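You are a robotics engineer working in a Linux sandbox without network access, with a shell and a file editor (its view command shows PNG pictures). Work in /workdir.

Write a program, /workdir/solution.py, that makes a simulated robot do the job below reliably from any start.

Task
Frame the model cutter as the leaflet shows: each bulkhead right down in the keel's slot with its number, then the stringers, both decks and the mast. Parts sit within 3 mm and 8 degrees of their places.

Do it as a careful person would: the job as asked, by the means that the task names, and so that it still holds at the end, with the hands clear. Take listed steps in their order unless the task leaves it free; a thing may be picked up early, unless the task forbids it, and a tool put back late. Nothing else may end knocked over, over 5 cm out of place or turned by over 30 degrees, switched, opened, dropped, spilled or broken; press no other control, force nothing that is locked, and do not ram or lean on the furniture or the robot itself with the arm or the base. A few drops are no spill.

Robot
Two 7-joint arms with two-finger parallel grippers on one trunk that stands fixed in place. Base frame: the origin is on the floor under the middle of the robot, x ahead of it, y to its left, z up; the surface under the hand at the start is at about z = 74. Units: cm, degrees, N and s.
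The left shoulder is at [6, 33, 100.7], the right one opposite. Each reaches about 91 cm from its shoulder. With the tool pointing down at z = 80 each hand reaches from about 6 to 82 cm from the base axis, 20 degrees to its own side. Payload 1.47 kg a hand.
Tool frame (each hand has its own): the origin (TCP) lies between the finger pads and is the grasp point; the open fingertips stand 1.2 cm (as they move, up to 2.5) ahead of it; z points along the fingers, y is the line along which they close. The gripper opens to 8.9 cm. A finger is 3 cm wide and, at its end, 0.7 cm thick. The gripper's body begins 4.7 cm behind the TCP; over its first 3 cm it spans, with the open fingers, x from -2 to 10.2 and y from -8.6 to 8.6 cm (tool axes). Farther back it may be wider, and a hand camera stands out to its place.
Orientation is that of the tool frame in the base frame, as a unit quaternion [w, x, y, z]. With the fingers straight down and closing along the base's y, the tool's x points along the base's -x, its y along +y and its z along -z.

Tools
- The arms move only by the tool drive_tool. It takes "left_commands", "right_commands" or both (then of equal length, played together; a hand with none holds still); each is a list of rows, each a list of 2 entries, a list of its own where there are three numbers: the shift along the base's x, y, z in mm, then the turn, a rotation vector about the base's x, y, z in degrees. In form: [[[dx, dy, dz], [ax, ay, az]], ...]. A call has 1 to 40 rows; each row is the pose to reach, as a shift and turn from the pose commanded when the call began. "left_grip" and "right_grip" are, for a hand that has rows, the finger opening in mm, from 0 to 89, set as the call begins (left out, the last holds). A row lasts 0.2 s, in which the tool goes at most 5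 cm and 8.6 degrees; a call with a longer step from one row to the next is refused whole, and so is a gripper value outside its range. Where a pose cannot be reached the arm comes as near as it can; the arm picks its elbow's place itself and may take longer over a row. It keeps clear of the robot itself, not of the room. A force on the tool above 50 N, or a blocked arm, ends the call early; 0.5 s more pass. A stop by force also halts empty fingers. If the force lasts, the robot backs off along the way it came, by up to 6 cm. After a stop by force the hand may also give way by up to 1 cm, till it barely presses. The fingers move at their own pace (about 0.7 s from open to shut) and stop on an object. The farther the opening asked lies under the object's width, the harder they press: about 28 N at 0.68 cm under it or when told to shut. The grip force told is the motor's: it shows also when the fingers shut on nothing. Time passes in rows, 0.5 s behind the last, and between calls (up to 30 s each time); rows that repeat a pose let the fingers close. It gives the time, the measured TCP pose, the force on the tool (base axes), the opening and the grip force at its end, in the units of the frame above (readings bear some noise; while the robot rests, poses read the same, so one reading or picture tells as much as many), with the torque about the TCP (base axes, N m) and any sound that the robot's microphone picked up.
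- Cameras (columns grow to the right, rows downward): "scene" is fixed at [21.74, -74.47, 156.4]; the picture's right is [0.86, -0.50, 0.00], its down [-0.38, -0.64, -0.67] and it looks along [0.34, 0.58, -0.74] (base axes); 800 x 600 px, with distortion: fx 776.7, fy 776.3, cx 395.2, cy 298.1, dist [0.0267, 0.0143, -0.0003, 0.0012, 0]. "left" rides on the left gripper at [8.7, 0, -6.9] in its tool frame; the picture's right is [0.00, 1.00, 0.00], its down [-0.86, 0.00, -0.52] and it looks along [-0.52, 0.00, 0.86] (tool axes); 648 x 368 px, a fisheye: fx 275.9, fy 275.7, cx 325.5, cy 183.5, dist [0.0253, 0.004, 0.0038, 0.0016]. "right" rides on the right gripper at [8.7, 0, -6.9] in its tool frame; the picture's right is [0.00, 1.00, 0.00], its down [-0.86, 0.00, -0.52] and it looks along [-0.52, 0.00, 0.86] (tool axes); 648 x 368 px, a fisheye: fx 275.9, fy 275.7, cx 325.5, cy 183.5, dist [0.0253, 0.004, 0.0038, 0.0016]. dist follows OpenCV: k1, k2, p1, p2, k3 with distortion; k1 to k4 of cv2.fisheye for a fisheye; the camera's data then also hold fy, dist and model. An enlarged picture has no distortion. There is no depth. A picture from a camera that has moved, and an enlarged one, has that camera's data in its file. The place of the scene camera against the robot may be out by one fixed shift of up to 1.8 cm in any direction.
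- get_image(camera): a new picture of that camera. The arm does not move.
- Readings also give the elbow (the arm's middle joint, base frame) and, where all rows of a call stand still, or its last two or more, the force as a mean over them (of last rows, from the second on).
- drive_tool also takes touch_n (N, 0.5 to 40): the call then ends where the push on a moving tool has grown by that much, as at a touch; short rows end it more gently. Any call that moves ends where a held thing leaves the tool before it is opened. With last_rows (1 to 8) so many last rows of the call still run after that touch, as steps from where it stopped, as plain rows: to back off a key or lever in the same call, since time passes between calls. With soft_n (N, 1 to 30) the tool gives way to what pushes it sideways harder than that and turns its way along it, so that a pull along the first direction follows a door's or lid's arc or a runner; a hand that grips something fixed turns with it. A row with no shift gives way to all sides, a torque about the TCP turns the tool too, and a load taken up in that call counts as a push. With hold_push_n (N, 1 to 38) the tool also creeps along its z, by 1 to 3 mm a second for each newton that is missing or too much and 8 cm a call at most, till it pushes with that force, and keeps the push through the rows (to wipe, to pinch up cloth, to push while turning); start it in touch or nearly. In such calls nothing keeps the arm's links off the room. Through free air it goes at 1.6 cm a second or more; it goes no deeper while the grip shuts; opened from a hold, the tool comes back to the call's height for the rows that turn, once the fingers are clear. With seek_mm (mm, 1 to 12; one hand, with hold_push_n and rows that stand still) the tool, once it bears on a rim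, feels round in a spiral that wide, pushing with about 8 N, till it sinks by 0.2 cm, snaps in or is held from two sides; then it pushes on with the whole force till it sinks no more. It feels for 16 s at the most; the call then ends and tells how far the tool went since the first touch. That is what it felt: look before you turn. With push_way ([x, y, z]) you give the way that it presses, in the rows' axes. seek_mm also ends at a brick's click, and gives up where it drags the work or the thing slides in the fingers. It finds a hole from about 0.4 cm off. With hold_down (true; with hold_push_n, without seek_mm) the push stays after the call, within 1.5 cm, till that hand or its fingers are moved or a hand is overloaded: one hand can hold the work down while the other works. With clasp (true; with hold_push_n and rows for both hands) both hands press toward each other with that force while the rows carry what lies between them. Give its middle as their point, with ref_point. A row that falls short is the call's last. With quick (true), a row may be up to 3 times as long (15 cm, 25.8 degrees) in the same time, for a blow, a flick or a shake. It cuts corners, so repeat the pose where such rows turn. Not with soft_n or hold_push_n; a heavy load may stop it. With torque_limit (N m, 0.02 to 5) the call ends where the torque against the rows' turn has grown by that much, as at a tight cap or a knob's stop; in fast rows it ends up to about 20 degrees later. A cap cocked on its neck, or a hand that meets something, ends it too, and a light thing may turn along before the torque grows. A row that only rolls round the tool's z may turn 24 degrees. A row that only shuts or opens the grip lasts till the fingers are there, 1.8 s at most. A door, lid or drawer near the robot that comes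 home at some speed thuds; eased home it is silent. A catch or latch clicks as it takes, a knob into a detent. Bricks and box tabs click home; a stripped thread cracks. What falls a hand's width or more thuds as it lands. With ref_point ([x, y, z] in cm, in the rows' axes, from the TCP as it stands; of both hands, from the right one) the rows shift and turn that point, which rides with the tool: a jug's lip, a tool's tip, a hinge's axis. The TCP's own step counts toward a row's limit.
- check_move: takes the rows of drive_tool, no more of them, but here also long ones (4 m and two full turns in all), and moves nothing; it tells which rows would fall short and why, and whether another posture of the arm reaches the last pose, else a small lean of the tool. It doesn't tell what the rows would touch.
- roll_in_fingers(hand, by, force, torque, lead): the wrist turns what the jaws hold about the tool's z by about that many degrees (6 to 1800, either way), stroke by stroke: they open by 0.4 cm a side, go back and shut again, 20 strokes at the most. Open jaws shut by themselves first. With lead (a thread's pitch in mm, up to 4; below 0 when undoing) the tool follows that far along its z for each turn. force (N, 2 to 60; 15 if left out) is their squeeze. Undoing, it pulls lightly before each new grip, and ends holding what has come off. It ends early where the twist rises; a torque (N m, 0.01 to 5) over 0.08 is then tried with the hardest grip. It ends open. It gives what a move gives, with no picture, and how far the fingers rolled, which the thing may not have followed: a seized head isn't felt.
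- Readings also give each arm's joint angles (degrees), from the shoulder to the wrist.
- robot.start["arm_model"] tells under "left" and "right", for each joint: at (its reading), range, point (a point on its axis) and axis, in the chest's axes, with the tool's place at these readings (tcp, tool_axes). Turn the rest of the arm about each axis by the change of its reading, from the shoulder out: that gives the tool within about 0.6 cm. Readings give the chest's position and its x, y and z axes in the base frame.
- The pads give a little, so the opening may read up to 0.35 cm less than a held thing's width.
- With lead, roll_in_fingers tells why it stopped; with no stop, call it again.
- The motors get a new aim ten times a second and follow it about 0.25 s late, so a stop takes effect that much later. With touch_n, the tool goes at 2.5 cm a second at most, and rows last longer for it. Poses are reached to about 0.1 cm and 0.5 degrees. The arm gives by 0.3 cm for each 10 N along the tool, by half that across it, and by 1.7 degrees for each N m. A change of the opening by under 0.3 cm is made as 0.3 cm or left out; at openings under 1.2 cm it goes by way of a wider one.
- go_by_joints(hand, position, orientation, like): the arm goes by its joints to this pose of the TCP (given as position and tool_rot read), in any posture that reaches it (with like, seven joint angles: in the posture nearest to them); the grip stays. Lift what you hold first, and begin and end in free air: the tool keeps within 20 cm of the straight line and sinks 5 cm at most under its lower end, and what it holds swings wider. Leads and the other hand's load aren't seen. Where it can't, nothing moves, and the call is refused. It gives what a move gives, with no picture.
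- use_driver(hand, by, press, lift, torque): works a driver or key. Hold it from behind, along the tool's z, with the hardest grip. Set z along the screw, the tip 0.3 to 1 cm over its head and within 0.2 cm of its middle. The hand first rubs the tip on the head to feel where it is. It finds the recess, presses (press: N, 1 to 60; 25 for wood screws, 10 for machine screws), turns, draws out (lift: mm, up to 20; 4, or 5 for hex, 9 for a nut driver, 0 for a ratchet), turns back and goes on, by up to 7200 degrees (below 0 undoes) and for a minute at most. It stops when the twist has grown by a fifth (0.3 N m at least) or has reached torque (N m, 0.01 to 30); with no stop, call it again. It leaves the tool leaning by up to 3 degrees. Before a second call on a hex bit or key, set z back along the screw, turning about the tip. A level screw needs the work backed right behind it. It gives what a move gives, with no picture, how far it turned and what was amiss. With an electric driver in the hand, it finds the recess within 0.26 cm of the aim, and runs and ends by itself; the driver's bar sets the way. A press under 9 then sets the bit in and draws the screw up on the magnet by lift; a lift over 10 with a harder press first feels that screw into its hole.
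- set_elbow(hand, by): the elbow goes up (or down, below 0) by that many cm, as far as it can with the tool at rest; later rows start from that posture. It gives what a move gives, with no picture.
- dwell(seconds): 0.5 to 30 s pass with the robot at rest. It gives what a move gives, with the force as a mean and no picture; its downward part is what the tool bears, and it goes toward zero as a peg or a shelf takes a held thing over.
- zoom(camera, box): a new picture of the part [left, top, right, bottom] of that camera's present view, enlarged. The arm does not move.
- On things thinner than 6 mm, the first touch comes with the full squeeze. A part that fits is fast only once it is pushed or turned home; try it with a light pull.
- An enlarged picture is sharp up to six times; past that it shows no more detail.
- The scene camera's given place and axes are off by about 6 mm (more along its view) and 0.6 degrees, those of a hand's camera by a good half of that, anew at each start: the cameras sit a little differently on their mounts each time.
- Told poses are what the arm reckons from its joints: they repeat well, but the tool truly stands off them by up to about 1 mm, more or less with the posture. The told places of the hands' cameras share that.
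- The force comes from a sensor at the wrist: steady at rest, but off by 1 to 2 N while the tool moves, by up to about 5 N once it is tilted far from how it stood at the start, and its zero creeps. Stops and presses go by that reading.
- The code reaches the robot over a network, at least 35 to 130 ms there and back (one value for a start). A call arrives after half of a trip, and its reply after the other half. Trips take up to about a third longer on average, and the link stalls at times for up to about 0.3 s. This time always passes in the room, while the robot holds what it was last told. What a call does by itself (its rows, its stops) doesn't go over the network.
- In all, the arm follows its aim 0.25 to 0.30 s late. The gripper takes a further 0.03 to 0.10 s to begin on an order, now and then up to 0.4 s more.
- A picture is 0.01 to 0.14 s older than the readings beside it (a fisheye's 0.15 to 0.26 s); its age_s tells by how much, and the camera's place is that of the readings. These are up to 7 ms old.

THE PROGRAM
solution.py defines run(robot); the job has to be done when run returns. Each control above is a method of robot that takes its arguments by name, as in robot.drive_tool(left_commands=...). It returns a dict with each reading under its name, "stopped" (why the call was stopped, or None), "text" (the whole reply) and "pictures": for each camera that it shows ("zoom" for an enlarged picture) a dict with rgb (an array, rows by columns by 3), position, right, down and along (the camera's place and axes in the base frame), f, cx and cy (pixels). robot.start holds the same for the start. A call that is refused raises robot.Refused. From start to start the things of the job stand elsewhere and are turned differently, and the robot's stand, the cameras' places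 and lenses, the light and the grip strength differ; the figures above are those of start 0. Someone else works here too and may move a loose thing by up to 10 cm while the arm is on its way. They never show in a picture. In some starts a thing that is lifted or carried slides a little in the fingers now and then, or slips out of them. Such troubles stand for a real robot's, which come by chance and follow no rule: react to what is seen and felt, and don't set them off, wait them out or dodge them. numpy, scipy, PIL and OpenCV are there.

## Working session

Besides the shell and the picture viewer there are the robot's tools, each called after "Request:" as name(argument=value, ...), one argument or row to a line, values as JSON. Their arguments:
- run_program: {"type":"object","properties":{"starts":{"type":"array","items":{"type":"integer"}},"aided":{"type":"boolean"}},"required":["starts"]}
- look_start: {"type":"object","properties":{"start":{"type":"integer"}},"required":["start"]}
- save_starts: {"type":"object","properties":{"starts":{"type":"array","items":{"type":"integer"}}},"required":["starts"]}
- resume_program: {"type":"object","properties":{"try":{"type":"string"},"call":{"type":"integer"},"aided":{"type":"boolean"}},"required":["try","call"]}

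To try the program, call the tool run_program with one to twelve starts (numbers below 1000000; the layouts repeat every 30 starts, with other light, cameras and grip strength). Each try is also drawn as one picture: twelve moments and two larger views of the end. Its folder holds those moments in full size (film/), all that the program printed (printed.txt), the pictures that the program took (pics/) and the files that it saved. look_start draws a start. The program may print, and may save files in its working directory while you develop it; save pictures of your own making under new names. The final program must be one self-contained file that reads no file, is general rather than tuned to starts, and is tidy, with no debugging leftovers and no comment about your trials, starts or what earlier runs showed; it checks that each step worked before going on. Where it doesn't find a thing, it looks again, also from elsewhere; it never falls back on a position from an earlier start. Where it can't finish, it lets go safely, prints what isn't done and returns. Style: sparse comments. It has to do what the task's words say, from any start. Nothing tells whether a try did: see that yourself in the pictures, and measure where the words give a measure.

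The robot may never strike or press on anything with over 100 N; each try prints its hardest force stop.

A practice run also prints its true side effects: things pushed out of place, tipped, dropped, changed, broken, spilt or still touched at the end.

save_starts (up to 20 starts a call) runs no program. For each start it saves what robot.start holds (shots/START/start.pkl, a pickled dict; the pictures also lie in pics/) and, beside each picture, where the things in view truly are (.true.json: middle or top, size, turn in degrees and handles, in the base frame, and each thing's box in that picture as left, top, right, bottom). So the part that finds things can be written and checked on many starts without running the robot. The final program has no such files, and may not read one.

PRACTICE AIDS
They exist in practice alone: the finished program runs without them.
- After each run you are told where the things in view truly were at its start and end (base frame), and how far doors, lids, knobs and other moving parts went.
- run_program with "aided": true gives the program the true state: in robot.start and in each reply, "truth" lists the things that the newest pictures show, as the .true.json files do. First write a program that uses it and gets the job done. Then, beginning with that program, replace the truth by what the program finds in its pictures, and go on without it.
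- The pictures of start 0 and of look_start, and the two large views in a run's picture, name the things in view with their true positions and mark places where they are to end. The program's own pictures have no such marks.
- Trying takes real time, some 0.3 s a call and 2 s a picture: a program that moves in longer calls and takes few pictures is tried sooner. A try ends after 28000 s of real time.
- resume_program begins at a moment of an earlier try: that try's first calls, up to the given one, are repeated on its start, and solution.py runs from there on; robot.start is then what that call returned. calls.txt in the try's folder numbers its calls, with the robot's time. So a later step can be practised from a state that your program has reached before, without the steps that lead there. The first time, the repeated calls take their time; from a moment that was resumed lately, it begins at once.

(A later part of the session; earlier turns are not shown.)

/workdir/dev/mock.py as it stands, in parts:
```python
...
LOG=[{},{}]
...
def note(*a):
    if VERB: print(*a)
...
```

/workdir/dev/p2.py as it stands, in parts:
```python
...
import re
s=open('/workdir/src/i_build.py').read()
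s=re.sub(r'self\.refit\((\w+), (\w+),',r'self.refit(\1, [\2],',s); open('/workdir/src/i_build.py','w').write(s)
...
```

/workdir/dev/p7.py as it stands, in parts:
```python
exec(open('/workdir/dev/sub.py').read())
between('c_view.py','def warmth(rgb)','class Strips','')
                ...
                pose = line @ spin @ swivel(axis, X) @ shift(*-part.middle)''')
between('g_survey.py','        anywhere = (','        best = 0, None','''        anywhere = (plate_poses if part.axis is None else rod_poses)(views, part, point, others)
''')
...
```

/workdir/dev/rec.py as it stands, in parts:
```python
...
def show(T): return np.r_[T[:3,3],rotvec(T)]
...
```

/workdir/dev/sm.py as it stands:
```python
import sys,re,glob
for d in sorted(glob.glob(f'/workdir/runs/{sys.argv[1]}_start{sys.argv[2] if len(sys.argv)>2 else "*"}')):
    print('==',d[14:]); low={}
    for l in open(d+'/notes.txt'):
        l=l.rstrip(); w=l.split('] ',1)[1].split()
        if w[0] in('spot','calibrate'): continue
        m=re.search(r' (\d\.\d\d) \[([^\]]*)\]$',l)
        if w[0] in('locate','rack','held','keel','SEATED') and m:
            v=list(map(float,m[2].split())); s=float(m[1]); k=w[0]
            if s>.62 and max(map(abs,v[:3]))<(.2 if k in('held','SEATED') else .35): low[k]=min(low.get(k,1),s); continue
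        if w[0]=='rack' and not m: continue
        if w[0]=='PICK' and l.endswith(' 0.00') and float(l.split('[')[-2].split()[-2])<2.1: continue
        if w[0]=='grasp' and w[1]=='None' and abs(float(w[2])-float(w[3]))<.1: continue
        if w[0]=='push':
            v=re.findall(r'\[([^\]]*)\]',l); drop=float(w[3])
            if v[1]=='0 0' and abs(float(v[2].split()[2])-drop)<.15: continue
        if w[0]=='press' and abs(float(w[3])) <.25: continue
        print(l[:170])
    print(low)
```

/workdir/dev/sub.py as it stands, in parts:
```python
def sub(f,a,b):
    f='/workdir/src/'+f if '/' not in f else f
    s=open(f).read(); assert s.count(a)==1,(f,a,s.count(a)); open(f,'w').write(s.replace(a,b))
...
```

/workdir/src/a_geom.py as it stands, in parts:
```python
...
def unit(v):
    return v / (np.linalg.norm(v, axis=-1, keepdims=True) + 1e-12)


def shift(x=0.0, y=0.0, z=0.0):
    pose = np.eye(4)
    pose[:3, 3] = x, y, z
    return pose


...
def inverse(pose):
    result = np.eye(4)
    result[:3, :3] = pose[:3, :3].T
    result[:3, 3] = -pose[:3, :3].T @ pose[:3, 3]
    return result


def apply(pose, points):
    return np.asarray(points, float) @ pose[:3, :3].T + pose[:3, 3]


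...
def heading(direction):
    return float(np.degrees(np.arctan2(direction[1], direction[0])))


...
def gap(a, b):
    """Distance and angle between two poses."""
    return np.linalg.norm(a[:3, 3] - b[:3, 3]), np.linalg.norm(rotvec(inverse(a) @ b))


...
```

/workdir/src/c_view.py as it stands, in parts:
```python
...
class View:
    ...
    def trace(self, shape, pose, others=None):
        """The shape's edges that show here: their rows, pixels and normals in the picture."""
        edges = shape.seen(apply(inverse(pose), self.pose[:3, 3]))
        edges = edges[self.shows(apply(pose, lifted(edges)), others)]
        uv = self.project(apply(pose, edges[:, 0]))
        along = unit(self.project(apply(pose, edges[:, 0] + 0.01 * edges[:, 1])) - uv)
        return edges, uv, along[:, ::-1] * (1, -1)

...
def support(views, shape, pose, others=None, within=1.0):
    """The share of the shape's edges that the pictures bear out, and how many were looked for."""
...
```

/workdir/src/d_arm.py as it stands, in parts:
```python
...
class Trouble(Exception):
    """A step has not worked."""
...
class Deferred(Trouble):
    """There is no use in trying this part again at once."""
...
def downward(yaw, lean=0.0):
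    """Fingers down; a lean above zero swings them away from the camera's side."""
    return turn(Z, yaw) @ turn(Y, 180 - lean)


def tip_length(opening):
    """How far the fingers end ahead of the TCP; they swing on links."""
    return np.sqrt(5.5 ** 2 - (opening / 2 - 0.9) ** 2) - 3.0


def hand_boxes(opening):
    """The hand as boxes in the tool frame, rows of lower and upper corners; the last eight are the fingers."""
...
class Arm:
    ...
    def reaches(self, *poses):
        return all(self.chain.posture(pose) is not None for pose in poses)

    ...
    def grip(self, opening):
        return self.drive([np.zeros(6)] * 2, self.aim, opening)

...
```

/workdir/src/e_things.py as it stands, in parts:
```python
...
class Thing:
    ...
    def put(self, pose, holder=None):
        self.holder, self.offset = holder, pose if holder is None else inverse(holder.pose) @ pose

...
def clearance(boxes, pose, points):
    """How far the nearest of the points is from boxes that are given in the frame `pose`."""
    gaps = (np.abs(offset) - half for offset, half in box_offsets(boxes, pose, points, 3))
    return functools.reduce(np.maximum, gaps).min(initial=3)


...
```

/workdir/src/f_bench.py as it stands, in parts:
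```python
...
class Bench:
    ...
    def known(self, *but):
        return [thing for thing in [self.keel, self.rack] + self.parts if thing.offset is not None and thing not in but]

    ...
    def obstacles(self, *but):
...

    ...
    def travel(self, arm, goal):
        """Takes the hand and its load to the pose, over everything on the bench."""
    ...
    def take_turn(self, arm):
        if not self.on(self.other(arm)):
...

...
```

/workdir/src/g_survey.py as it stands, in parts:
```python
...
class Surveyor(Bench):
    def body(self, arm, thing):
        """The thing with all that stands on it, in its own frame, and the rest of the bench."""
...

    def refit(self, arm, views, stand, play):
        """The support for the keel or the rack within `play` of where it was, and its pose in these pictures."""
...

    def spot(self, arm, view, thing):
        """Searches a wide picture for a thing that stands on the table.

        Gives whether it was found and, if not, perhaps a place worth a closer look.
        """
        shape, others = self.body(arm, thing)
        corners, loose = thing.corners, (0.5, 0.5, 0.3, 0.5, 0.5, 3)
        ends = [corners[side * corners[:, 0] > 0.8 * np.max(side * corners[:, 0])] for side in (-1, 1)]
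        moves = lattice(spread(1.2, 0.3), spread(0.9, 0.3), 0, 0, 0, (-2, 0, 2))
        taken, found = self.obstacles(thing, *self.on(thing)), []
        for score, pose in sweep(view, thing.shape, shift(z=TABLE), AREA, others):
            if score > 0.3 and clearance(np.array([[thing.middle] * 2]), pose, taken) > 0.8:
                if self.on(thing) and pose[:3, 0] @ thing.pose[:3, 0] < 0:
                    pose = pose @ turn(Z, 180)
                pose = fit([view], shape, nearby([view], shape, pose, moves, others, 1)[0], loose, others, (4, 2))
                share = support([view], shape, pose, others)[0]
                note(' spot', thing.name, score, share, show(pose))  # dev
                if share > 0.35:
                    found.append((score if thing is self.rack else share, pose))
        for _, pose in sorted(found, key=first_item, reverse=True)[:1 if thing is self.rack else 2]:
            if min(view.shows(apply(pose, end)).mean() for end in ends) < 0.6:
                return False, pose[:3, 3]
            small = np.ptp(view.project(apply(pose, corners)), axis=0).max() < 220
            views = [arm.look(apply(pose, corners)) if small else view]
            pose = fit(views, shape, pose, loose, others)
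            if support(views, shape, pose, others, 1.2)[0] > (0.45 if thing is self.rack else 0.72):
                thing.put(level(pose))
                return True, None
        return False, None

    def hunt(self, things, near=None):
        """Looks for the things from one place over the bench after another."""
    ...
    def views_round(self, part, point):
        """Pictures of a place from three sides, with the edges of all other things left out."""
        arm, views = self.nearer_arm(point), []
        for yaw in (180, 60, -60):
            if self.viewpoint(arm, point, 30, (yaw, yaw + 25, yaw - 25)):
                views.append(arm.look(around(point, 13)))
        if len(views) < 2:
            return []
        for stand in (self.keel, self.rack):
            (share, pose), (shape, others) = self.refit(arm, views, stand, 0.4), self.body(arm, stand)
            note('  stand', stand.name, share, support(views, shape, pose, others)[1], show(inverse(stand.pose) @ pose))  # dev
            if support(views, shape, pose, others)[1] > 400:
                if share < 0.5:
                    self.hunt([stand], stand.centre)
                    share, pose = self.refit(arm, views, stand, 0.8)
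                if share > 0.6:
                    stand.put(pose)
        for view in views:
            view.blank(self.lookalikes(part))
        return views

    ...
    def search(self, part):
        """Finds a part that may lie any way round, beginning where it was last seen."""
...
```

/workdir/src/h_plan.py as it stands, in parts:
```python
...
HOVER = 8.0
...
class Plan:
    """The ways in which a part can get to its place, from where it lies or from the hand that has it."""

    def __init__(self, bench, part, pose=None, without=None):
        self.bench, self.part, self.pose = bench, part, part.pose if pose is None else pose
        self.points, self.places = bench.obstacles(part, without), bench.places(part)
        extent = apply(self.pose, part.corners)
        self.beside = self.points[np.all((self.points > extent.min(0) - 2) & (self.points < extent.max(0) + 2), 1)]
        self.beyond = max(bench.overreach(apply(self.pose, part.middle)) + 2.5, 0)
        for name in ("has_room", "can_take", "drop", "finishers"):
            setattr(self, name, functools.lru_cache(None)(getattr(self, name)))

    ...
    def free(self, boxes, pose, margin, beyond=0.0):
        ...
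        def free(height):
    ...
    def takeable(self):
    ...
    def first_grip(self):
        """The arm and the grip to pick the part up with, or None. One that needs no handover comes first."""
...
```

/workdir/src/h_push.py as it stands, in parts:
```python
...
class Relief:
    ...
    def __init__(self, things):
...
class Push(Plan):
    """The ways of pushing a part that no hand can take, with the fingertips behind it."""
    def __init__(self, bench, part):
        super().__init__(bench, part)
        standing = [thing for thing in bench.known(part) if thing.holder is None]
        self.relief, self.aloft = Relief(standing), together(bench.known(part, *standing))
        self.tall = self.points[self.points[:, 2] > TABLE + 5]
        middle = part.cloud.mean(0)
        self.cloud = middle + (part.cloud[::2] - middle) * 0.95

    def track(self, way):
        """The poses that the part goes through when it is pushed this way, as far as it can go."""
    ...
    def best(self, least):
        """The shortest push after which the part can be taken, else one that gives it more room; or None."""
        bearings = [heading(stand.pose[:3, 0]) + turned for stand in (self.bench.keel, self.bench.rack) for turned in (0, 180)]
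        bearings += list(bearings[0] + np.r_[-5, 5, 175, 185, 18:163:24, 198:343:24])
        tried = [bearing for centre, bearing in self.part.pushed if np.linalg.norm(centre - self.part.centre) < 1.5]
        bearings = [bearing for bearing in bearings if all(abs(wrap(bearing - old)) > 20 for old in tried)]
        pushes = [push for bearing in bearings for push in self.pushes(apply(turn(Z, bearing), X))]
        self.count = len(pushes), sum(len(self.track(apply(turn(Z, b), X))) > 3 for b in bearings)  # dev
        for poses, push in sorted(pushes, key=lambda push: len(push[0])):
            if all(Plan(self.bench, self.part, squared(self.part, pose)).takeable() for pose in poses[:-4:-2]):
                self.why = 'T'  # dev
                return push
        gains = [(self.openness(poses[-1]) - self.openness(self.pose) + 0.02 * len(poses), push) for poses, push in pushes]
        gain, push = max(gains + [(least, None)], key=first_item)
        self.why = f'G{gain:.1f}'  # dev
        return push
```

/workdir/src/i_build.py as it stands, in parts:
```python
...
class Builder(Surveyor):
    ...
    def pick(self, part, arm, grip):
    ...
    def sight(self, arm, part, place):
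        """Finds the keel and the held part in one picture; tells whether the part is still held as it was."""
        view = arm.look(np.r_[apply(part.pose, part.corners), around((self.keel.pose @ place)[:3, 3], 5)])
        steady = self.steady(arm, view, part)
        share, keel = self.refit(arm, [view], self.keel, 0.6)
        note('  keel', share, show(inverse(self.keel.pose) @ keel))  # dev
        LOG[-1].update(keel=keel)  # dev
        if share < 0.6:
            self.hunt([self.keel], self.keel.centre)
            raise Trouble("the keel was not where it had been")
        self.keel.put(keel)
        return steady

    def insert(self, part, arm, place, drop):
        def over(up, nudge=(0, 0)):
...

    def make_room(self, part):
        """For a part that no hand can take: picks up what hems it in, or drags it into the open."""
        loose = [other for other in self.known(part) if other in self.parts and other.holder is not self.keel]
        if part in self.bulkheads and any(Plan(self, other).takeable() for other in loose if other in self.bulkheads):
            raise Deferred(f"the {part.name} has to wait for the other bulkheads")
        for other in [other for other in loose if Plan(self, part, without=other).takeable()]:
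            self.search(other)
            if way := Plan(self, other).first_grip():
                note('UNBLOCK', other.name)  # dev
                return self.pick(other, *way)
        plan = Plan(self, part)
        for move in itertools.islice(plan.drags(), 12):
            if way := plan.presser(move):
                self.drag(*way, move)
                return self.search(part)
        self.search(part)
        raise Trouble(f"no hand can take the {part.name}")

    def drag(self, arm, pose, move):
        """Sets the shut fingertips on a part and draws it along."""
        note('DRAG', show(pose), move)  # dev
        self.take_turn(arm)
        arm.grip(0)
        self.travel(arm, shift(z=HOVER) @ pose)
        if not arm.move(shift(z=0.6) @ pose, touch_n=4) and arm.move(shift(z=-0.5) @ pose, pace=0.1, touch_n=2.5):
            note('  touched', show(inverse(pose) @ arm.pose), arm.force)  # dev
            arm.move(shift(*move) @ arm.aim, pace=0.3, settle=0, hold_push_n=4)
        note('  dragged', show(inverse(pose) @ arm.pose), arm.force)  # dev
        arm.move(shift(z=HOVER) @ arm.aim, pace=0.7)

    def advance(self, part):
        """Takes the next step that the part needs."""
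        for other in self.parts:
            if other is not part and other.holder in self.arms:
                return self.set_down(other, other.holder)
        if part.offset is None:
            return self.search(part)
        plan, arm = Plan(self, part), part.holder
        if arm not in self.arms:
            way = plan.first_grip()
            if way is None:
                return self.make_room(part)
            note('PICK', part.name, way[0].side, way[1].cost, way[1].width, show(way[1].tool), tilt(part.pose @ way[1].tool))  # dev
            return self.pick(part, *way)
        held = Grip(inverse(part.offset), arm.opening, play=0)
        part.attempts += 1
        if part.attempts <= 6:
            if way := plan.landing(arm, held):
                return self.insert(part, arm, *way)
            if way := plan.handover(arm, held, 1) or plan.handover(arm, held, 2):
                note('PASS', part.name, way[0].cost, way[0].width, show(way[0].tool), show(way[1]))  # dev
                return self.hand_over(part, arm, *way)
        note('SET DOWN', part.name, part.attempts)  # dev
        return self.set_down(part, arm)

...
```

```bash
cd /workdir; cp -r src old/src7; cat dev/sub.py; python - <<'E'
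exec(open('dev/sub.py').read())
sub('src/h_plan.py','def __init__(self, bench, part, pose=None, without=None):','def __init__(self, bench, part, pose=None, without=()):')
sub('src/h_plan.py','bench.obstacles(part, without)','bench.obstacles(part, *without)')
s=open('src/h_push.py').read()
s+='''
    def tipping(self):
        """For a bulkhead that leans steeply: an arm, a pose with its shut fingertips on the rim, and the move; or None."""
        normal = self.pose[:3, 1] * np.sign(self.pose[2, 1])
        if self.part not in self.bench.bulkheads or not 0.1 < normal[2] < 0.6:
            return None
        move = (6.4 * normal[2] + 2) * unit(normal * (1, 1, 0))
        hand, cloud = hand_boxes(0), apply(self.pose, self.part.cloud)
        order = np.argsort(np.linalg.norm((cloud - cloud.mean(0))[:, :2], axis=1) - 2 * cloud[:, 2])
        offsets = [(0, 0), (0, 0.45), (0, -0.45), (1.3, 0), (-1.3, 0)]
        for offset, point, yaw in itertools.product(offsets, cloud[order[:80:4]], range(0, 360, 45)):
            pose = shift(*point) @ downward(heading(move) + yaw) @ shift(*offset, -tip_length(0))
            if (clearance(hand, shift(z=0.15) @ pose, cloud) > 0
                    and all(self.free(hand, shift(*share * move) @ pose, 0.12) for share in np.linspace(0, 1, 6))):
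                for arm in self.bench.arms:
                    if arm.reaches(pose, shift(*move) @ pose, shift(z=HOVER) @ pose):
                        return arm, pose, move
        return None
'''
open('src/h_push.py','w').write(s)
s=open('src/i_build.py').read()
a=s.index('    def make_room(self, part):'); b=s.index('    def advance(self, part):')
s=s[:a]+'''    def make_room(self, part):
        """For a part that no hand can take: picks up what hems it in, or pushes it into the open."""
        loose = [other for other in self.known(part) if other in self.parts and other.holder is not self.keel]
        ahead = [other for other in loose if {part, other} <= set(self.bulkheads) and Plan(self, other).takeable()]
        waiting = Deferred(f"the {part.name} has to wait for the other bulkheads")
        if ahead and Plan(self, part, without=ahead).takeable():
            raise waiting
        for other in [other for other in loose if Plan(self, part, without=[other]).takeable()]:
            self.search(other)
            if way := Plan(self, other).first_grip():
                note('UNBLOCK', other.name)  # dev
                return self.pick(other, *way)
        plan = Push(self, part)
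        if not plan.tried and (way := plan.tipping()):
            self.tip(part, *way)
        elif len(part.pushed) < 12 and (way := plan.best(0.5 if ahead else -2)):
            note('PUSH', part.name, plan.why, plan.count, way[1], show(way[2]), show(way[3]))  # dev
            self.push(part, *way)
        elif ahead:
            raise waiting
        else:
            self.search(part)
            raise Trouble(f"no hand can take the {part.name}")
        return self.search(part)

    def tip(self, part, arm, pose, move):
        """Sets the shut fingertips on a leaning bulkhead and draws its top over."""
        note('TIP', show(pose), move)  # dev
        part.pushed.append((part.centre, heading(move)))
        self.take_turn(arm)
        arm.grip(0)
        self.travel(arm, shift(z=HOVER) @ pose)
        if not arm.move(shift(z=0.6) @ pose, touch_n=4) and arm.move(shift(z=-0.5) @ pose, pace=0.1, touch_n=2.5):
            arm.move(shift(*move) @ arm.aim, pace=0.3, settle=0, hold_push_n=4)
        arm.move(shift(z=HOVER) @ arm.aim, pace=0.7)

    def push(self, part, arm, opening, start, end):
        """Lowers the fingertips behind a part and slides it along, until something resists."""
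        way = unit((end - start)[:3, 3])
        part.pushed.append((part.centre, heading(way)))
        self.take_turn(arm)
        arm.grip(opening)
        self.travel(arm, shift(z=HOVER) @ start)
        if not arm.move(shift(z=1) @ start, touch_n=4) and not arm.move(start, pace=0.2, touch_n=3):
            stopped = arm.move(end, pace=0.35, touch_n=3.5)
            note('  pushed', stopped, gap(arm.pose, start)[0], gap(arm.pose, end)[0], arm.force)  # dev
            arm.move(shift(*-min(0.4, gap(arm.aim, start)[0]) * way) @ arm.aim, pace=0.3)
        else: note('  landed', show(inverse(start) @ arm.pose), arm.force)  # dev
        arm.move(shift(z=HOVER) @ arm.aim, pace=0.7)

'''+s[b:]
open('src/i_build.py','w').write(s)
sub('src/h_push.py','''        self.cloud = middle + (part.cloud[::2] - middle) * 0.95
''','''        self.cloud = middle + (part.cloud[::2] - middle) * 0.95
        self.tried = [bearing for centre, bearing in part.pushed if np.linalg.norm(centre - part.centre) < 1.5]
''')
sub('src/h_push.py','''        tried = [bearing for centre, bearing in self.part.pushed if np.linalg.norm(centre - self.part.centre) < 1.5]
''','')
sub('src/h_push.py','for old in tried)','for old in self.tried)')
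E
python dev/sm.py 027 37 2>&1 | head -60 | cut -c1-200; ls runs/027_start37; ls runs | tail -5
```

```text
def sub(f,a,b):
    f='/workdir/src/'+f if '/' not in f else f
    s=open(f).read(); assert s.count(a)==1,(f,a,s.count(a)); open(f,'w').write(s.replace(a,b))
def between(f,a,b,new):
    f='/workdir/src/'+f if '/' not in f else f
    s=open(f).read(); i=s.index(a); j=s.index(b,i) if b else len(s); open(f,'w').write(s[:i]+new+s[j:])
== 027_start37
[24 127] grasp False 0.50 0.49 [-0.06 0.03 -0.09 0.08 -0.15 0.15] [0 0.1 -0.1]
[28 182] grasp False 0.50 0.49 [0.02 0.02 -0.07 -0 -0.05 0.05] [0 0.1 0]
[29 196] held bulkhead 2 0.97 [0.01 -0 0.68 -0.04 0.45 0.01]
[31 201] measure bulkhead 2 0.96 0.91 [-0.13 -0.12 0.01 -0.11 0.04 0.2] (0.90 105) (0.85 206) [-0.03 0 0.71 -0.18 0.59 -0.02]
[35 254] grasp False 0.50 0.49 [-0.05 0.04 -0.08 -0.07 0.02 0.11] [0.1 0.4 -0.1]
[39 307] grasp False 0.50 0.49 [0.04 -0.07 -0.06 -0.09 -0.11 -0.07] [0 0 0]
[43 359] grasp False 0.50 0.53 [-0 -0 -0.06 -0.16 0.17 -0.03] [0 0.6 0.1]
[47 410] grasp False 0.50 0.49 [-0.02 0.03 -0.09 0.23 0.2 -0.02] [0.1 0.2 0.1]
[51 461] grasp False 0.50 0.49 [-0.02 0 -0.04 -0 -0.34 0.09] [0 0.3 0.4]
[55 511] grasp False 0.50 0.49 [-0.01 -0.02 -0.08 -0.2 0.05 0.05] [0.1 0.5 -0.1]
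[55 518] short stopped (right hand): the held thing left the tool; the commanded pose is now the measured one [-4.69 -0.35 -7.34 0.09 -0.71 -18.8] [-1.8 0.4 1.4 114.9 -0.
[55 518] TROUBLE the right arm did not get to its goal
[58 533]   stand keel 0.97 2552 [0.01 0.02 0.01 -0 0.02 0.01]
[58 533]   stand rack 0.88 1950 [0.03 -0.07 -0.01 0.03 -0 0.04]
[58 533]   identify bulkhead 8 3 0 False
[58 533]   identify bulkhead 8 39 0.86 [46.41 -30.18 76.05 12.57 -92.24 -105.3]
[61 568]   stand keel 0.98 2018 [-0.01 -0 -0.01 0.01 -0.03 0.02]
[61 568]   stand rack 0.89 2755 [0.01 -0.01 -0.01 -0.02 -0.03 0.02]
[61 568]   identify bulkhead 8 2 0.88 [46.41 -30.17 76.05 12.49 -92.24 -105.27]
[61 568] TROUBLE the bulkhead 8 has to wait for the other bulkheads
[61 568] PICK bulkhead 9 right 0.49 0.50 [0 0 -0.19 180 -0 -0] 0.03
[62 590] grasp False 0.50 0.49 [0.02 0.03 -0.11 0.01 0.01 0.06] [0.2 0.5 0.1]
[71 674]   stand keel 0.97 1887 [-0.04 0.01 0.02 0.03 -0.02 0.03]
[71 674]   stand rack 0.95 2402 [-0.03 -0.01 0.02 0.03 0.03 0.02]
[71 674]   identify bulkhead 8 2 0.86 [46.4 -30.16 76.06 12.49 -92.23 -105.33]
[71 674] TROUBLE no hand can take the bulkhead 8
[74 711]   stand keel 0.98 1887 [0 0.01 -0.01 -0.04 0.02 0.02]
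[74 711]   stand rack 0.96 2420 [0.01 -0 -0.02 -0.04 -0.02 -0.01]
[74 711]   identify bulkhead 8 2 0.90 [46.4 -30.17 76.06 12.51 -92.22 -105.32]
[74 711] TROUBLE no hand can take the bulkhead 8
[77 749]   stand keel 0.97 1886 [-0.01 -0.01 0.01 0.01 0 -0.02]
[77 749]   stand rack 0.95 2471 [-0.01 0 0.01 0.02 0.01 0.01]
[77 749]   identify bulkhead 8 2 0.89 [46.4 -30.15 76.06 12.45 -92.3 -105.21]
[77 749] TROUBLE no hand can take the bulkhead 8
[83 804]   stand keel 0.98 1882 [-0.01 0.01 -0.01 -0 0.01 -0]
[83 804]   stand rack 0.95 2361 [-0.01 0.01 -0.02 -0.01 -0.01 -0.01]
[83 804]   identify bulkhead 8 2 0.89 [46.4 -30.15 76.06 12.46 -92.23 -105.3]
[83 804] TROUBLE no hand can take the bulkhead 8
[86 845]   stand keel 0.98 1888 [0.02 0 0.01 0.02 -0 -0]
[86 845]   stand rack 0.96 2416 [0.01 0 0.02 0 0.02 0]
[86 845]   identify bulkhead 8 2 0.89 [46.41 -30.17 76.06 12.49 -92.21 -105.34]
[86 845] TROUBLE no hand can take the bulkhead 8
[89 883]   stand keel 0.97 1888 [-0.01 0.01 -0 0 -0.02 0.01]
[89 883]   stand rack 0.96 2410 [-0.01 0.01 0.01 0.01 0.01 0.02]
[89 883]   identify bulkhead 8 2 0.88 [46.41 -30.16 76.05 12.54 -92.3 -105.3]
[89 883] TROUBLE no hand can take the bulkhead 8
{'locate': 0.82, 'rack': 0.83, 'held': 0.7, 'keel': 0.94, 'SEATED': 0.82}
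calls.txt
film
film.png
log.pkl
notes.txt
pics
printed.txt
solution.py
027_start58
027_start59
027_start76
027_start80
029_start37
```

```bash
cd /workdir; cat src/c_view.py | sed -n 1,330p
```

```text
# ---------------------------------------------------------------- pictures and model fitting

LOOSE = vec(1.5, 1.5, 1.5, 12, 12, 12)


def sample(image, uv):
    uv = np.asarray(uv, np.float32)
    count = uv.size // 2
    padded = np.zeros((-(-max(count, 1) // 1024) * 1024, 2), np.float32)
    padded[:count] = uv.reshape(-1, 2)
    values = cv2.remap(image, padded.reshape(-1, 1024, 2), None, cv2.INTER_LINEAR)
    return values.reshape(len(padded), -1)[:count].reshape(uv.shape[:-1] + image.shape[2:])


def pixels(lens, local):
    """Projects points given in the camera's frame."""
    if lens.get("model") == "fisheye":
        radius = np.hypot(local[..., 0], local[..., 1]) + 1e-9
        angle = np.arctan2(radius, local[..., 2])
        scale = angle * (1 + sum(k * angle ** (2 * n + 2) for n, k in enumerate(lens["dist"]))) / radius
    else:
        scale = 1 / np.maximum(local[..., 2], 1e-3)
    return np.stack([lens["cx"] + lens["f"] * local[..., 0] * scale,
                     lens["cy"] + lens.get("fy", lens["f"]) * local[..., 1] * scale], -1)


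def redness(rgb):
    """High for mahogany; low for the mat, the table and the pale wood."""
    r, g, b = np.moveaxis(np.log(rgb + 6), -1, 0)
    return r - 1.6 * g + 0.6 * b


def warmth(rgb):
    """High for wood; low for the mat, for paper and for paint."""
    return np.log((rgb[..., 0] + 3) / (rgb[..., 2] + 3))


def timber(rgb, hues):
    """Where the colour is that of wood with a redness in this range; glare bleaches it."""
    return (warmth(rgb) > np.where(rgb[..., 0] > 248, 0.33, 0.68)) & (redness(rgb) > hues[0]) & (redness(rgb) < hues[1])


def camera_frame(picture):
    return frame_of(picture["position"], [picture["right"], picture["down"], picture["along"]])


class View:
    """One picture of a hand camera. `mount` is the camera's true pose in its told frame."""

    def __init__(self, picture, told, mount, screen):
        self.picture, self.told, self.mount, self.screen = picture, told, mount, screen
        self.rgb = picture["rgb"].astype(np.float32)
        smooth = cv2.GaussianBlur(self.rgb, (0, 0), 0.8)
        self.du = cv2.Scharr(smooth, cv2.CV_32F, 1, 0, scale=1 / 32)
        self.dv = cv2.Scharr(smooth, cv2.CV_32F, 0, 1, scale=1 / 32)
        self.grain = max(0.35, float(np.median(np.linalg.norm(self.du[::3, ::3], axis=2))))
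        self.blanked = np.zeros(self.rgb.shape[:2], np.uint8)

    @property
    def pose(self):
        return self.told @ self.mount

    def project(self, points):
        return pixels(self.picture, apply(inverse(self.pose), points))

    def covers(self, uv, margin=5):
        rows, columns = self.rgb.shape[:2]
        inside = np.all((uv > margin) & (uv < (columns - 1 - margin, rows - 1 - margin)), -1)
        if self.picture.get("model") == "fisheye":
            inside &= np.hypot(uv[..., 0] - self.picture["cx"], uv[..., 1] - self.picture["cy"]) < 0.46 * columns
        return inside & (sample(self.blanked, uv) == 0)

    def blank(self, shape):
        """Leaves the edges of this shape out of all later matching."""
        edges, _, _ = self.trace(shape, np.eye(4))
        starts, ends = (self.project(edges[:, 0] + side * edges[:, 1]).round().astype(int) for side in (-0.15, 0.15))
        for start, end in zip(starts.tolist(), ends.tolist()):
            cv2.line(self.blanked, start, end, 255, round(self.picture["f"] / 150))
        self.du[self.blanked > 0] = self.dv[self.blanked > 0] = 0

    def edges_of(self, hues):
        """The gradients beside wood of these hues, squared as complex numbers and in units of the grain."""
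        wood = cv2.medianBlur(np.uint8(timber(cv2.blur(self.rgb, (3, 3)), hues)), 7)
        return ((self.du + 1j * self.dv) ** 2).sum(2) / self.grain ** 2 * cv2.dilate(wood, np.ones((7, 7), np.uint8))

    def shows(self, points, others=None):
        shown = self.covers(self.project(points))
        for screen in (self.screen, others):
            if screen is not None:
                shown[shown] = ~screen.hides(points[shown], self.pose[:3, 3])
        return shown

    def trace(self, shape, pose, others=None):
        """The shape's edges that show here: their rows, pixels and normals in the picture."""
        edges = shape.seen(apply(inverse(pose), self.pose[:3, 3]))
        edges = edges[self.shows(apply(pose, lifted(edges)), others)]
        uv = self.project(apply(pose, edges[:, 0]))
        along = unit(self.project(apply(pose, edges[:, 0] + 0.01 * edges[:, 1])) - uv)
        return edges, uv, along[:, ::-1] * (1, -1)

    def strength(self, uv, normal):
        """Contrast across an edge of this direction, in units of the picture's grain."""
        du, dv = sample(self.du, uv), sample(self.dv, uv)
        nu, nv = normal[..., :1].astype(np.float32), normal[..., 1:].astype(np.float32)
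        across = np.linalg.norm(du * nu + dv * nv, axis=-1)
        along = np.linalg.norm(dv * nu - du * nv, axis=-1)
        return np.maximum(across - along, 0) / self.grain

    def snap(self, uv, normal, reach):
        """How far along its normal each point is from an edge of the picture, and how clear that edge is."""
        steps = np.arange(-reach - 0.5, reach + 1, 0.5)
        profile = self.strength(uv[:, None] + steps[:, None] * normal[:, None], normal[:, None])
        before, here, after = profile[:, :-2], profile[:, 1:-1], profile[:, 2:]
        clear = here ** 2 / (here ** 2 + 16) * ((here >= before) & (here > after) & (here > 2))
        rank = clear * (here + 1e-3) ** 0.25 * np.exp(-(steps[1:-1] / reach) ** 2)
        best = (np.arange(len(uv)), rank.argmax(1))
        fraction = 0.5 * (after - before)[best] / (2 * here - before - after + 1e-6)[best]
        return steps[1:-1][best[1]] + 0.5 * np.clip(fraction, -1, 1), clear[best]


def solve(residuals, x, prior, scale):
    """Robust Gauss-Newton; residuals(x) gives the misses in pixels and their weights."""
    for _ in range(5):
        miss, weight = residuals(x)
        slope = np.stack([(residuals(x + 1e-4 * e)[0] - miss) / 1e-4 for e in np.eye(len(x))], 1)
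        weight = weight / (1 + (miss / scale) ** 2) ** 2 * 0.1
        normal = slope.T @ (slope * weight[:, None]) + np.diag(prior ** -2.0)
        x = x - np.linalg.solve(normal, slope.T @ (weight * miss) + x * prior ** -2.0)
    return x


def pairs(view, shape, pose, others, reach):
    edges, uv, normal = view.trace(shape, pose, others)
    offset, weight = view.snap(uv, normal, reach)
    return edges[:, 0], normal, (uv * normal).sum(1) + offset, weight


def fit(views, shape, pose, freedom, others=None, reaches=(6, 3, 2)):
    """Moves the pose onto the pictures' edges; `freedom` is the spread allowed in each of its six ways."""
    freedom = np.asarray(freedom, float)
    ways = np.eye(6)[freedom > 0]
    x = np.zeros(len(ways))
    for reach in reaches:
        found = [pairs(view, shape, pose @ twist(x @ ways), others, reach) for view in views]

        def residuals(x):
            moved = pose @ twist(x @ ways)
            return (np.concatenate([(view.project(apply(moved, points)) * normal).sum(1) - target
                                    for view, (points, normal, target, _) in zip(views, found)]),
                    np.concatenate([weight for *_, weight in found]))

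        x = solve(residuals, x, freedom[freedom > 0], reach / 2)
    return pose @ twist(x @ ways)


def support(views, shape, pose, others=None, within=1.0):
    """The share of the shape's edges that the pictures bear out, and how many were looked for."""
    hits = []
    for view in views:
        _, uv, normal = view.trace(shape, pose, others)
        offset, weight = view.snap(uv, normal, max(within, 2))
        hits.append((np.abs(offset) < within) & (weight > 0.3))
    hits = np.concatenate(hits)
    return hits.sum() / max(len(hits), 30), len(hits)


def hand_eye(found, shape, pose):
    """The camera's mount and the shape's level pose that explain its fitted poses, and the mean miss in cm."""
    seen = [view.trace(shape, fitted)[0][::10, 0] for view, fitted in found]

    def misses(x):
        return np.concatenate([apply(view.told @ twist(x[:6]) @ inverse(view.pose) @ fitted, points)
                               - apply(pose @ flat(x[6], x[7], 0, x[8]), points)
                               for (view, fitted), points in zip(found, seen)])

    x = least_squares(lambda x: np.r_[misses(x).ravel(), 0.3 * x[:6]], np.zeros(9)).x
    return twist(x[:6]), pose @ flat(x[6], x[7], 0, x[8]), np.linalg.norm(misses(x), axis=1).mean()


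def nearby(views, shape, pose, moves, others=None, count=3):
    """The poses, among these moves of the given one, whose edges lie best on the pictures'."""
    poses, places, strengths = pose @ np.array([twist(move) for move in moves]), [], []
    for view in views:
        edges, _, normal = view.trace(shape, pose, others)
        some = slice(None, None, 1 + len(edges) // 250)
        points, normal = edges[some, 0], normal[some]
        uv = view.project(points @ poses[:, :3, :3].transpose(0, 2, 1) + poses[:, None, :3, 3])
        places.append(uv)
        strengths.append(np.max([view.strength(uv + side * normal, normal) for side in (-1.5, 0, 1.5)], 0))
    uv, strength = np.concatenate(places, 1), np.concatenate(strengths, 1)
    score, best = (strength / (strength + 6)).sum(1), []
    while len(best) < count and score.max() > 3:
        best.append(score.argmax())
        score[np.linalg.norm(uv - uv[best[-1]], axis=2).mean(1) < 4] = 0
    return [poses[k] for k in best] or [pose]


def match(views, shape, pose, moves, freedom, others=None, count=3, reaches=(6, 3, 2)):
    """The best fit that begins at one of these moves of the pose: its support and the pose."""
    guesses = nearby(views, shape, pose, moves, others, count)
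    poses = [fit(views, shape, guess, freedom, others, reaches) for guess in guesses]
    return max(((support(views, shape, pose, others)[0], pose) for pose in poses), key=first_item)


def settle(views, shape, pose, moves, freedom, others=None, reaches=(6, 3, 2)):
    """Like `match`, but it leaves the given pose only for a clearly better one."""
    still = match(views, shape, pose, np.zeros((1, 6)), freedom, others, 1, reaches)
    moved = match(views, shape, pose, moves, freedom, others, 4, reaches)
    return moved if moved[0] > still[0] + 0.06 else still


def lattice(*ways):
    """All moves made of one value for each of the six ways."""
    return np.array(list(itertools.product(*[np.atleast_1d(way) for way in ways])), float)


def spread(limit, step):
    return np.arange(-round(limit / step), round(limit / step) + 1) * step


def edge_maps(image):
    """How clearly an edge runs through each cell, for normals 15 degrees apart."""
    dx, dy = (cv2.Scharr(image, cv2.CV_32F, *way, scale=1 / 32) for way in ((0, 1), (1, 0)))
    xx, xy, yy = (dx * dx).sum(2), (dx * dy).sum(2), (dy * dy).sum(2)
    maps = []
    for angle in np.radians(np.arange(0, 180, 15)):
        c, s = float(np.cos(angle)), float(np.sin(angle))
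        across = np.abs(xx * c * c + 2 * xy * c * s + yy * s * s)
        strength = np.maximum(np.sqrt(across) - 1.5 * np.sqrt(np.abs(xx + yy - across)), 0)
        clear = cv2.dilate(strength / (strength + 8), np.ones((2, 2), np.uint8))
        maps.append(clear - 0.5 * cv2.blur(clear, (15, 15)))
    return maps * 2


def mahogany_maps(image, cell):
    """How clearly mahogany ends in each cell, for outward normals 15 degrees apart."""
    red = cv2.GaussianBlur(redness(image), (0, 0), 0.7)
    maps = []
    for angle in np.radians(np.arange(0, 360, 15)):
        inside, outside = (cv2.warpAffine(red, np.c_[np.eye(2), offset / cell * vec(np.sin(angle), np.cos(angle))],
                                          red.shape[::-1]) for offset in (0.4, -0.9))
        maps.append(np.tanh((inside - outside) / 0.15))
    return maps


def sweep(view, shape, rest, region, others=None, count=5):
    """Likely poses of a shape that lies as `rest`, anywhere in the region and turned any way."""
    lying = Shape().add(shape, rest)
    edges = lying.edges[(lying.edges[:, 2:, 2].max(1) > 0.99) & ~lying.hides(lifted(lying.edges), 1000 * Z)]
    normals = np.cross(edges[:, 1], Z)
    normals *= np.where((normals * edges[:, 2:].sum(1)).sum(1) < 0, -1, 1)[:, None]
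    chosen = np.random.default_rng(0).permutation(len(edges))
    if shape.mahogany:
        chosen = chosen[~lying.hides((edges[:, 0] + normals)[chosen] * (1, 1, 0), 1000 * Z)]
    points, normals = edges[chosen[:120], 0], normals[chosen[:120]]
    radius = np.linalg.norm(points[:, :2], axis=1).max()
    cell = np.clip(radius / 40, 0.17, 0.4)
    rim = int(radius / cell) + 2
    xs, ys = (np.arange(low - rim * cell, high + rim * cell, cell) for low, high in region)
    bands, maps = np.round(points[:, 2] / 0.8), {}
    for band in set(bands):
        ground = np.stack(np.broadcast_arrays(xs[:, None], ys[None], np.median(points[bands == band, 2])), -1)
        image = cv2.GaussianBlur(sample(view.rgb, view.project(ground)), (0, 0), 0.5)
        coarse = ground[1::3, 1::3]
        free = view.shows(coarse.reshape(-1, 3), others).reshape(coarse.shape[:2]).astype(np.float32)
        free = cv2.resize(cv2.erode(free, np.ones((3, 3), np.uint8)), image.shape[1::-1])
        maps[band] = [layer * free for layer in (mahogany_maps(image, cell) if shape.mahogany else edge_maps(image))]
    size = len(xs) - 2 * rim, len(ys) - 2 * rim
    peaks = []
    for yaw in np.arange(0, 360, np.degrees(2 * cell / radius)):
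        corners = np.round(apply(turn(Z, yaw), points)[:, :2] / cell).astype(int) + rim
        bins = np.round((np.degrees(np.arctan2(normals[:, 1], normals[:, 0])) + yaw) / 15).astype(int) % 24
        score = np.zeros(size, np.float32)
        for (i, j), band, k in zip(corners, bands, bins):
            score += maps[band][k][i:i + size[0], j:j + size[1]]
        for _ in range(3):
            i, j = np.unravel_index(score.argmax(), size)
            peaks.append((score[i, j] / len(points), xs[i + rim], ys[j + rim], yaw))
            score[max(i - rim, 0):i + rim, max(j - rim, 0):j + rim] = 0
    best = []
    for score, x, y, yaw in sorted(peaks, reverse=True):
        if len(best) < count and all(np.hypot(x - a, y - b) > radius or abs(wrap(yaw - c)) > 20 for _, a, b, c in best):
            best.append((score, x, y, yaw))
    return [(score, flat(x, y, 0, yaw) @ rest) for score, x, y, yaw in best]


def sphere(count, symmetries):
    """Directions all round, without those from which a shape with these symmetries looks the same."""
    k = np.arange(count) + 0.5
    z = 1 - 2 * k / count
    kept = np.zeros((0, 3))
    for direction in np.c_[np.sqrt(1 - z * z) * np.cos(2.4 * k), np.sqrt(1 - z * z) * np.sin(2.4 * k), z]:
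        if all((kept @ symmetry[:3, :3] @ direction).max(initial=-1) < 1 - 3.5 / count for symmetry in symmetries):
            kept = np.r_[kept, [direction]]
    return kept


def clear_edges(view, hues, uv, size):
    """How clearly an edge of such wood runs within `size` pixels of these, for normals 15 degrees apart."""
    gradients, maps = view.edges_of(hues), []
    for angle in np.radians(np.arange(0, 180, 15)):
        across = np.abs(np.abs(gradients) + (gradients * np.exp(-2j * angle)).real).astype(np.float32) / 2
        strength = np.maximum(np.sqrt(across) - 2 * np.sqrt(np.abs(np.abs(gradients) - across)), 0)
        clear = sample(cv2.dilate(strength ** 2 / (strength ** 2 + 25), np.ones((size, size), np.uint8)), uv)
        maps.append((100 * (clear - 0.6 * cv2.blur(clear, (13, 13)))).astype(np.int16))
    return maps


def scan(view, part, point, count=30):
    """Likely poses of a part that lies any way round, on or a little over the table near the point."""
    eye, middle = view.pose[:3, 3], part.middle
    radius, distance = np.linalg.norm(part.corners - middle, axis=1).max(), np.linalg.norm(point - eye)
    camera = turned(view.pose, swivel(view.pose[:3, 2], point - eye))
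    cell = np.clip(radius / 27, 0.16, 0.3) / distance
    rim, size = int(1.4 * radius / distance / cell) + 2, 2 * int(0.36 / cell)
    steps = (np.arange(size + 2 * rim) - size / 2 - rim) * cell
    offsets = np.stack(np.broadcast_arrays(steps[:, None], steps[None], 0), -1)
    angles = np.linalg.norm(offsets, axis=-1, keepdims=True)
    rays = (np.sin(angles) * unit(offsets) + np.cos(angles) * Z) @ camera[:3, :3].T
    maps = clear_edges(view, part.hues, view.project(eye + rays), int(0.9 * cell * view.picture["f"]) * 2 + 1)
    rays = rays[rim:-rim, rim:-rim]
    ranges = {}
    for far in distance * 1.11 ** np.arange(-3, 4):
        possible = np.abs(eye[2] + far * rays[..., 2] - TABLE - 5.3) < 5.3 + 0.05 * far
        rows, columns = np.nonzero(possible)
        if len(rows) > 50:
            window = slice(rows.min(), rows.max() + 1), slice(columns.min(), columns.max() + 1)
            ranges[far] = window, possible[window]
```

```bash
cd /workdir; grep -n "keel\|TROUBLE" runs/027_start46/notes.txt | tail -40 | cut -c1-150; cat runs/02[5-7]_*/notes.txt | grep "\]   keel" | awk '{print $4}' | sort -n | awk '{a[NR]=$1} END{print NR, a[1],a[2],a[3],a[4],a[5],a[8],a[12],a[20],a[int(NR/10)],a[int(NR/2)]}'; python dev/mkres.py '027_start37:68:[b.fit_part(b.bulkheads[7]),b.review(b.bulkheads[7:8])]'; grep -n "\[6[5-9] " runs/027_start37/notes.txt | cut -c1-150
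```

```text
105:[51 409]   keel 0.96 [0.02 -0.03 -0 -0.01 -0.02 -0]
114:[54 463]   keel 0.96 [-0.06 0.01 0 0.02 0.01 0.05]
117:[57 479]   keel 0.95 [0.02 0.02 -0.01 0 -0 -0.04]
119:[58 482]   keel 0.95 [-0.01 0.01 0.01 0.01 0.02 0.02]
128:[61 530]   keel 0.96 [-0 -0.03 0 0.01 -0.01 -0.02]
131:[64 545]   keel 0.97 [-0.01 0.01 0 0 0.02 0.02]
133:[65 548]   keel 0.97 [0.02 -0.01 0.01 0.01 -0.02 -0.02]
142:[68 596]   keel 0.97 [0.01 -0.01 0 -0.02 0.01 0.01]
144:[69 598]   keel 0.96 [-0.01 0.02 -0.01 0.01 -0.01 -0]
152:[72 643]   keel 0.98 [0.02 -0.01 -0.02 -0.01 0.03 -0.02]
154:[73 646]   keel 0.97 [0 -0.02 0.03 -0.01 -0.01 -0.03]
171:[79 716]   keel 0.96 [-0.04 0 -0.03 0.01 -0.01 0.04]
175:[82 736]   keel 0.97 [-0.01 -0 0.01 -0 0.01 -0.01]
177:[83 740]   keel 0.91 [0.01 -0.01 0 0.01 0 0]
184:[85 777] TROUBLE the right arm did not get to its goal
185:[88 792]   stand keel 0.97 1195 [0.01 0.02 -0.03 -0.02 0.02 -0.04]
193:[90 832]   keel 0.94 [0 -0.04 0 0 -0.03 0.06]
197:[93 849]   keel 0.95 [-0 0 -0 0.01 -0.01 -0.01]
199:[94 853]   keel 0.86 [0 0 0.03 0 0.02 -0.04]
208:[98 900]   keel 1.00 [-0.03 -0.1 -0.02 -0.03 -0.02 -0.24]
210:[99 904]   keel 1.00 [0.02 -0.01 0.02 -0 0.01 0.06]
229:[110 1039]   keel 0.97 [-0.08 0.07 -0.04 -0.02 0.03 -0.06]
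232:[113 1056]   keel 0.97 [0.01 -0 0.01 0.01 -0.01 0.04]
234:[114 1060]   keel 0.53 [0.04 0.01 0.01 -0.02 -0.02 -0.01]
235:[116 1070]  spot keel 0.36122838 0.81 [51.74 -16.63 74.06 0.06 -0 -87.67]
236:[116 1070] TROUBLE the keel was not where it had been
238:[117 1081]   keel 0.95 [0.05 -0.02 -0.01 0.03 0.02 -0.23]
240:[118 1085]   keel 0.50 [-0 -0.02 0.02 -0.03 -0.02 -0.03]
241:[120 1096]  spot keel 0.3708539 0.82 [51.71 -16.61 74.08 0.05 0.02 -87.67]
242:[120 1096] TROUBLE the keel was not where it had been
244:[121 1106]   keel 0.96 [0.06 0.01 -0.01 0.03 0.02 -0.18]
246:[122 1110]   keel 0.47 [0.18 -0.03 0.02 -0.03 -0.02 -0.04]
247:[124 1121]  spot keel 0.36445078 0.83 [51.72 -16.61 74.09 0.08 0.01 -87.65]
248:[124 1121] TROUBLE the keel was not where it had been
253:[129 1186]   stand keel 0.98 270 [0.17 -0.29 -0.01 0.02 -0.01 -0.21]
261:[131 1240]   keel 0.98 [0.13 -0.07 -0.01 0.02 -0 0.04]
265:[134 1262]   keel 0.96 [-0.03 0.03 0.01 0.01 -0.01 0.02]
267:[135 1266]   keel 1.00 [0 -0.03 0.01 -0.01 -0.01 0.08]
279:[141 1313]   keel 0.92 [0.02 0.02 -0.01 -0 0.02 -0.09]
281:[142 1317]   keel 0.90 [0.01 0.01 0.01 -0.01 0.02 -0.02]
744 0.47 0.50 0.53 0.75 0.79 0.80 0.82 0.84 0.89 0.95
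027_start37 ['298', '638.6', 's', 'zoom'] 638.6
147:[65 623] SEATED bulkhead 9 0.98 [0.02 0.02 0.01 -0 0.01 0.02]
148:[66 629] SEATED bulkhead 1 0.95 [-0 -0 0 -0.04 -0.02 0.05]
149:[66 629] SEATED bulkhead 2 0.91 [0 -0.01 0 -0.04 0.03 -0.04]
150:[66 629] SEATED bulkhead 3 0.92 [0 -0 0.01 -0.06 0.06 0.02]
151:[67 633] SEATED bulkhead 4 0.85 [0.01 -0.01 0.01 0.04 -0.07 -0.2]
152:[67 633] SEATED bulkhead 5 0.90 [0.01 0.02 0.01 0.04 -0.05 -0.05]
153:[67 633] SEATED bulkhead 6 0.91 [-0 0 0 0.04 -0.01 0.17]
154:[68 639] SEATED bulkhead 7 0.86 [-0 -0.01 0.01 -0 -0.08 0.11]
155:[68 639] SEATED bulkhead 9 0.92 [0.01 0.01 0.01 0.04 -0.04 0.01]
```

```bash
cd /workdir; python - <<'E'
exec(open('dev/sub.py').read())
sub('i_build.py','''        share, keel = self.refit(arm, [view], self.keel, 0.6)
        note('  keel', share, show(inverse(self.keel.pose) @ keel))  # dev
        LOG[-1].update(keel=keel)  # dev
        if share < 0.6:
            self.hunt([self.keel], self.keel.centre)
            raise Trouble("the keel was not where it had been")
        self.keel.put(keel)
''','''        share, keel = self.refit(arm, [view], self.keel, 0.6)
        note('  keel', share, show(inverse(self.keel.pose) @ keel), self.exposure(arm, [view], self.keel))  # dev
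        LOG[-1].update(keel=keel)  # dev
        if share > 0.6:
            self.keel.put(keel)
        elif self.exposure(arm, [view], self.keel) > 50:
            self.hunt([self.keel], self.keel.centre)
            raise Trouble("the keel was not where it had been")
''')
sub('g_survey.py','''    def spot(self, arm, view, thing):''','''    def exposure(self, arm, views, stand):
        """How many points of the stand's edges should show in these pictures."""
        shape, others = self.body(arm, stand)
        return sum(len(view.trace(shape, stand.pose, others)[0]) for view in views)

    def spot(self, arm, view, thing):''')
sub('g_survey.py','''            (share, pose), (shape, others) = self.refit(arm, views, stand, 0.4), self.body(arm, stand)
            note('  stand', stand.name, share, support(views, shape, pose, others)[1], show(inverse(stand.pose) @ pose))  # dev
            if support(views, shape, pose, others)[1] > 400:
                if share < 0.5:
''','''            if self.exposure(arm, views, stand) > 400:
                share, pose = self.refit(arm, views, stand, 0.4)
                note('  stand', stand.name, share, show(inverse(stand.pose) @ pose))  # dev
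                if share < 0.5:
''')
E
python dev/mkres.py '027_start37:68:[b.fit_part(b.bulkheads[7]),b.review(b.bulkheads[7:8])]'; cat dev/why.py | head -30; cat dev/t.py
```

```text
027_start37 ['298', '638.6', 's', 'zoom'] 638.6
exec(open('/workdir/dev/mock.py').read())
def world_at(run,idx):
    L=load(run); e=L[idx]; b=world(int(run.split('start')[1])%30)
    hold={'keel':b.keel,'rack':b.rack,'left':b.left,'right':b.right,None:None}
    a=hold[e['hand']]; set_pose(a,e['tool'],opening=e['opening']); set_pose(b.other(a),e['other'][0],opening=e['other'][1])
    for t in [b.keel,b.rack]+b.parts:
        if t.name in e['world']: p,h=e['world'][t.name]; t.put(p,hold[h])
        else: t.holder=t.offset=None
    return b
def why(b,part):
    plan=Plan(b,part); from collections import Counter; C=Counter(); best=[]
    for g in part.grips:
        pose=part.pose@g.tool
        if tilt(pose)>62: C['tilt']+=1; continue
        bx=closing_boxes(g.width,GAPE); p=pose@shift(z=-.25)
        c=clearance(bx,p,plan.points); z=apply(p,box_corners(bx))[:,2].min()-TABLE
        best.append((min(c,z),g.cost,g.width,tilt(pose),c,z))
        if z<.1: C['table']+=1
        elif c<.1: C['clear']+=1
        elif not plan.free(hand_boxes(8.9),pose@shift(z=-HOVER),.5,3): C['hover']+=1
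        elif not any(plan.can_take(a,g) for a in b.arms): C['reach']+=1
        else: C['ok']+=1
    print(part.name,dict(C)); print(np.array(sorted(best,reverse=True)[:5]))
if __name__=='__main__' and len(sys.argv)==1:
  for idx,n,p in ((48,2,[44.98,-13.57,76.53,-66.8,-73.65,73.54]),(55,3,[61.83,-12.68,81.3,-0.48,126.87,-127.27]),(62,4,[49.41,-14.63,76.75,-72.94,-12.57,43.13])):
    b=world_at('017_start6',idx); part=b.bulkheads[n-1]; part.put(twist(np.array(p))); print(part.pose[:3]); why(b,part)
exec(open('/workdir/dev/mock.py').read())
for s in map(int,sys.argv[1:]):
    try: b=world(s)
    except IndexError: print(s,'no truth'); continue
    print(s,' '.join(carry(b,p) for p in b.parts),flush=True)
```

Request:
resume_program(
  try="027_start37",
  call=298,
)

```text
start 37: the program ran to its end; ended at 896 s after 112 calls; force stops 0; side effects: none; picture: runs/030_start37/film.png
truly, at the start (base frame, cm): cutter keel middle [57.8, -21.6, 78.6], turned -90.0 degrees; number one bulkhead middle [34.8, -20.8, 77.6], turned -91.0 degrees; number two bulkhead middle [44.4, -21.0, 78.1], turned -91.0 degrees; number three bulkhead middle [39.9, -9.1, 78.0], turned -91.0 degrees; number four bulkhead middle [39.4, -32.7, 78.0], turned -91.0 degrees; number five bulkhead middle [44.2, -32.8, 78.0], turned -91.0 degrees; number six bulkhead middle [35.1, -9.0, 78.0], turned -91.0 degrees; number seven bulkhead middle [44.7, -9.2, 77.9], turned -91.0 degrees; number eight bulkhead middle [34.6, -32.6, 78.1], turned -91.0 degrees; number nine bulkhead middle [39.6, -20.9, 77.5], turned -91.0 degrees; stringer middle [53.2, 11.3, 74.7], turned 169.0 degrees; stringer middle [63.9, -47.1, 74.7], turned 9.0 degrees; pointed fore deck middle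 [35.3, 4.6, 74.9], turned 28.0 degrees; blunt aft deck middle [37.6, -52.3, 74.9], turned -82.0 degrees; wooden mast middle [44.0, -40.0, 82.3], turned 89.0 degrees; mast middle [44.4, 19.8, 80.5], turned -90.0 degrees
truly, at the end (base frame, cm): cutter keel middle [57.9, -21.6, 78.6], turned -90.0 degrees; number one bulkhead middle [58.0, -5.6, 80.4], turned 180.0 degrees; number two bulkhead middle [57.9, -9.6, 80.4], turned 179.0 degrees; number three bulkhead middle [57.9, -13.6, 80.0], turned 180.0 degrees; number four bulkhead middle [57.9, -17.7, 80.0], turned -1.0 degrees; number five bulkhead middle [57.9, -21.6, 80.0], turned -1.0 degrees; number six bulkhead middle [57.8, -25.6, 80.0], turned 0.0 degrees; number seven bulkhead middle [57.8, -29.7, 80.0], turned 0.0 degrees; number eight bulkhead middle [57.8, -33.7, 80.5], turned 0.0 degrees; number nine bulkhead middle [57.7, -37.6, 80.4], turned 0.0 degrees; stringer middle [53.2, 11.3, 74.7], turned 169.0 degrees; stringer middle [63.9, -47.1, 74.7], turned 9.0 degrees; pointed fore deck middle [35.3, 4.6, 74.9], turned 28.0 degrees; blunt aft deck middle [37.6, -52.3, 74.9], turned -82.0 degrees; wooden mast middle [49.7, -50.0, 74.4], turned -90.0 degrees; bulkhead rack middle [39.5, -22.3, 75.7], turned -91.0 degrees
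19 pics 40 s cpu
```

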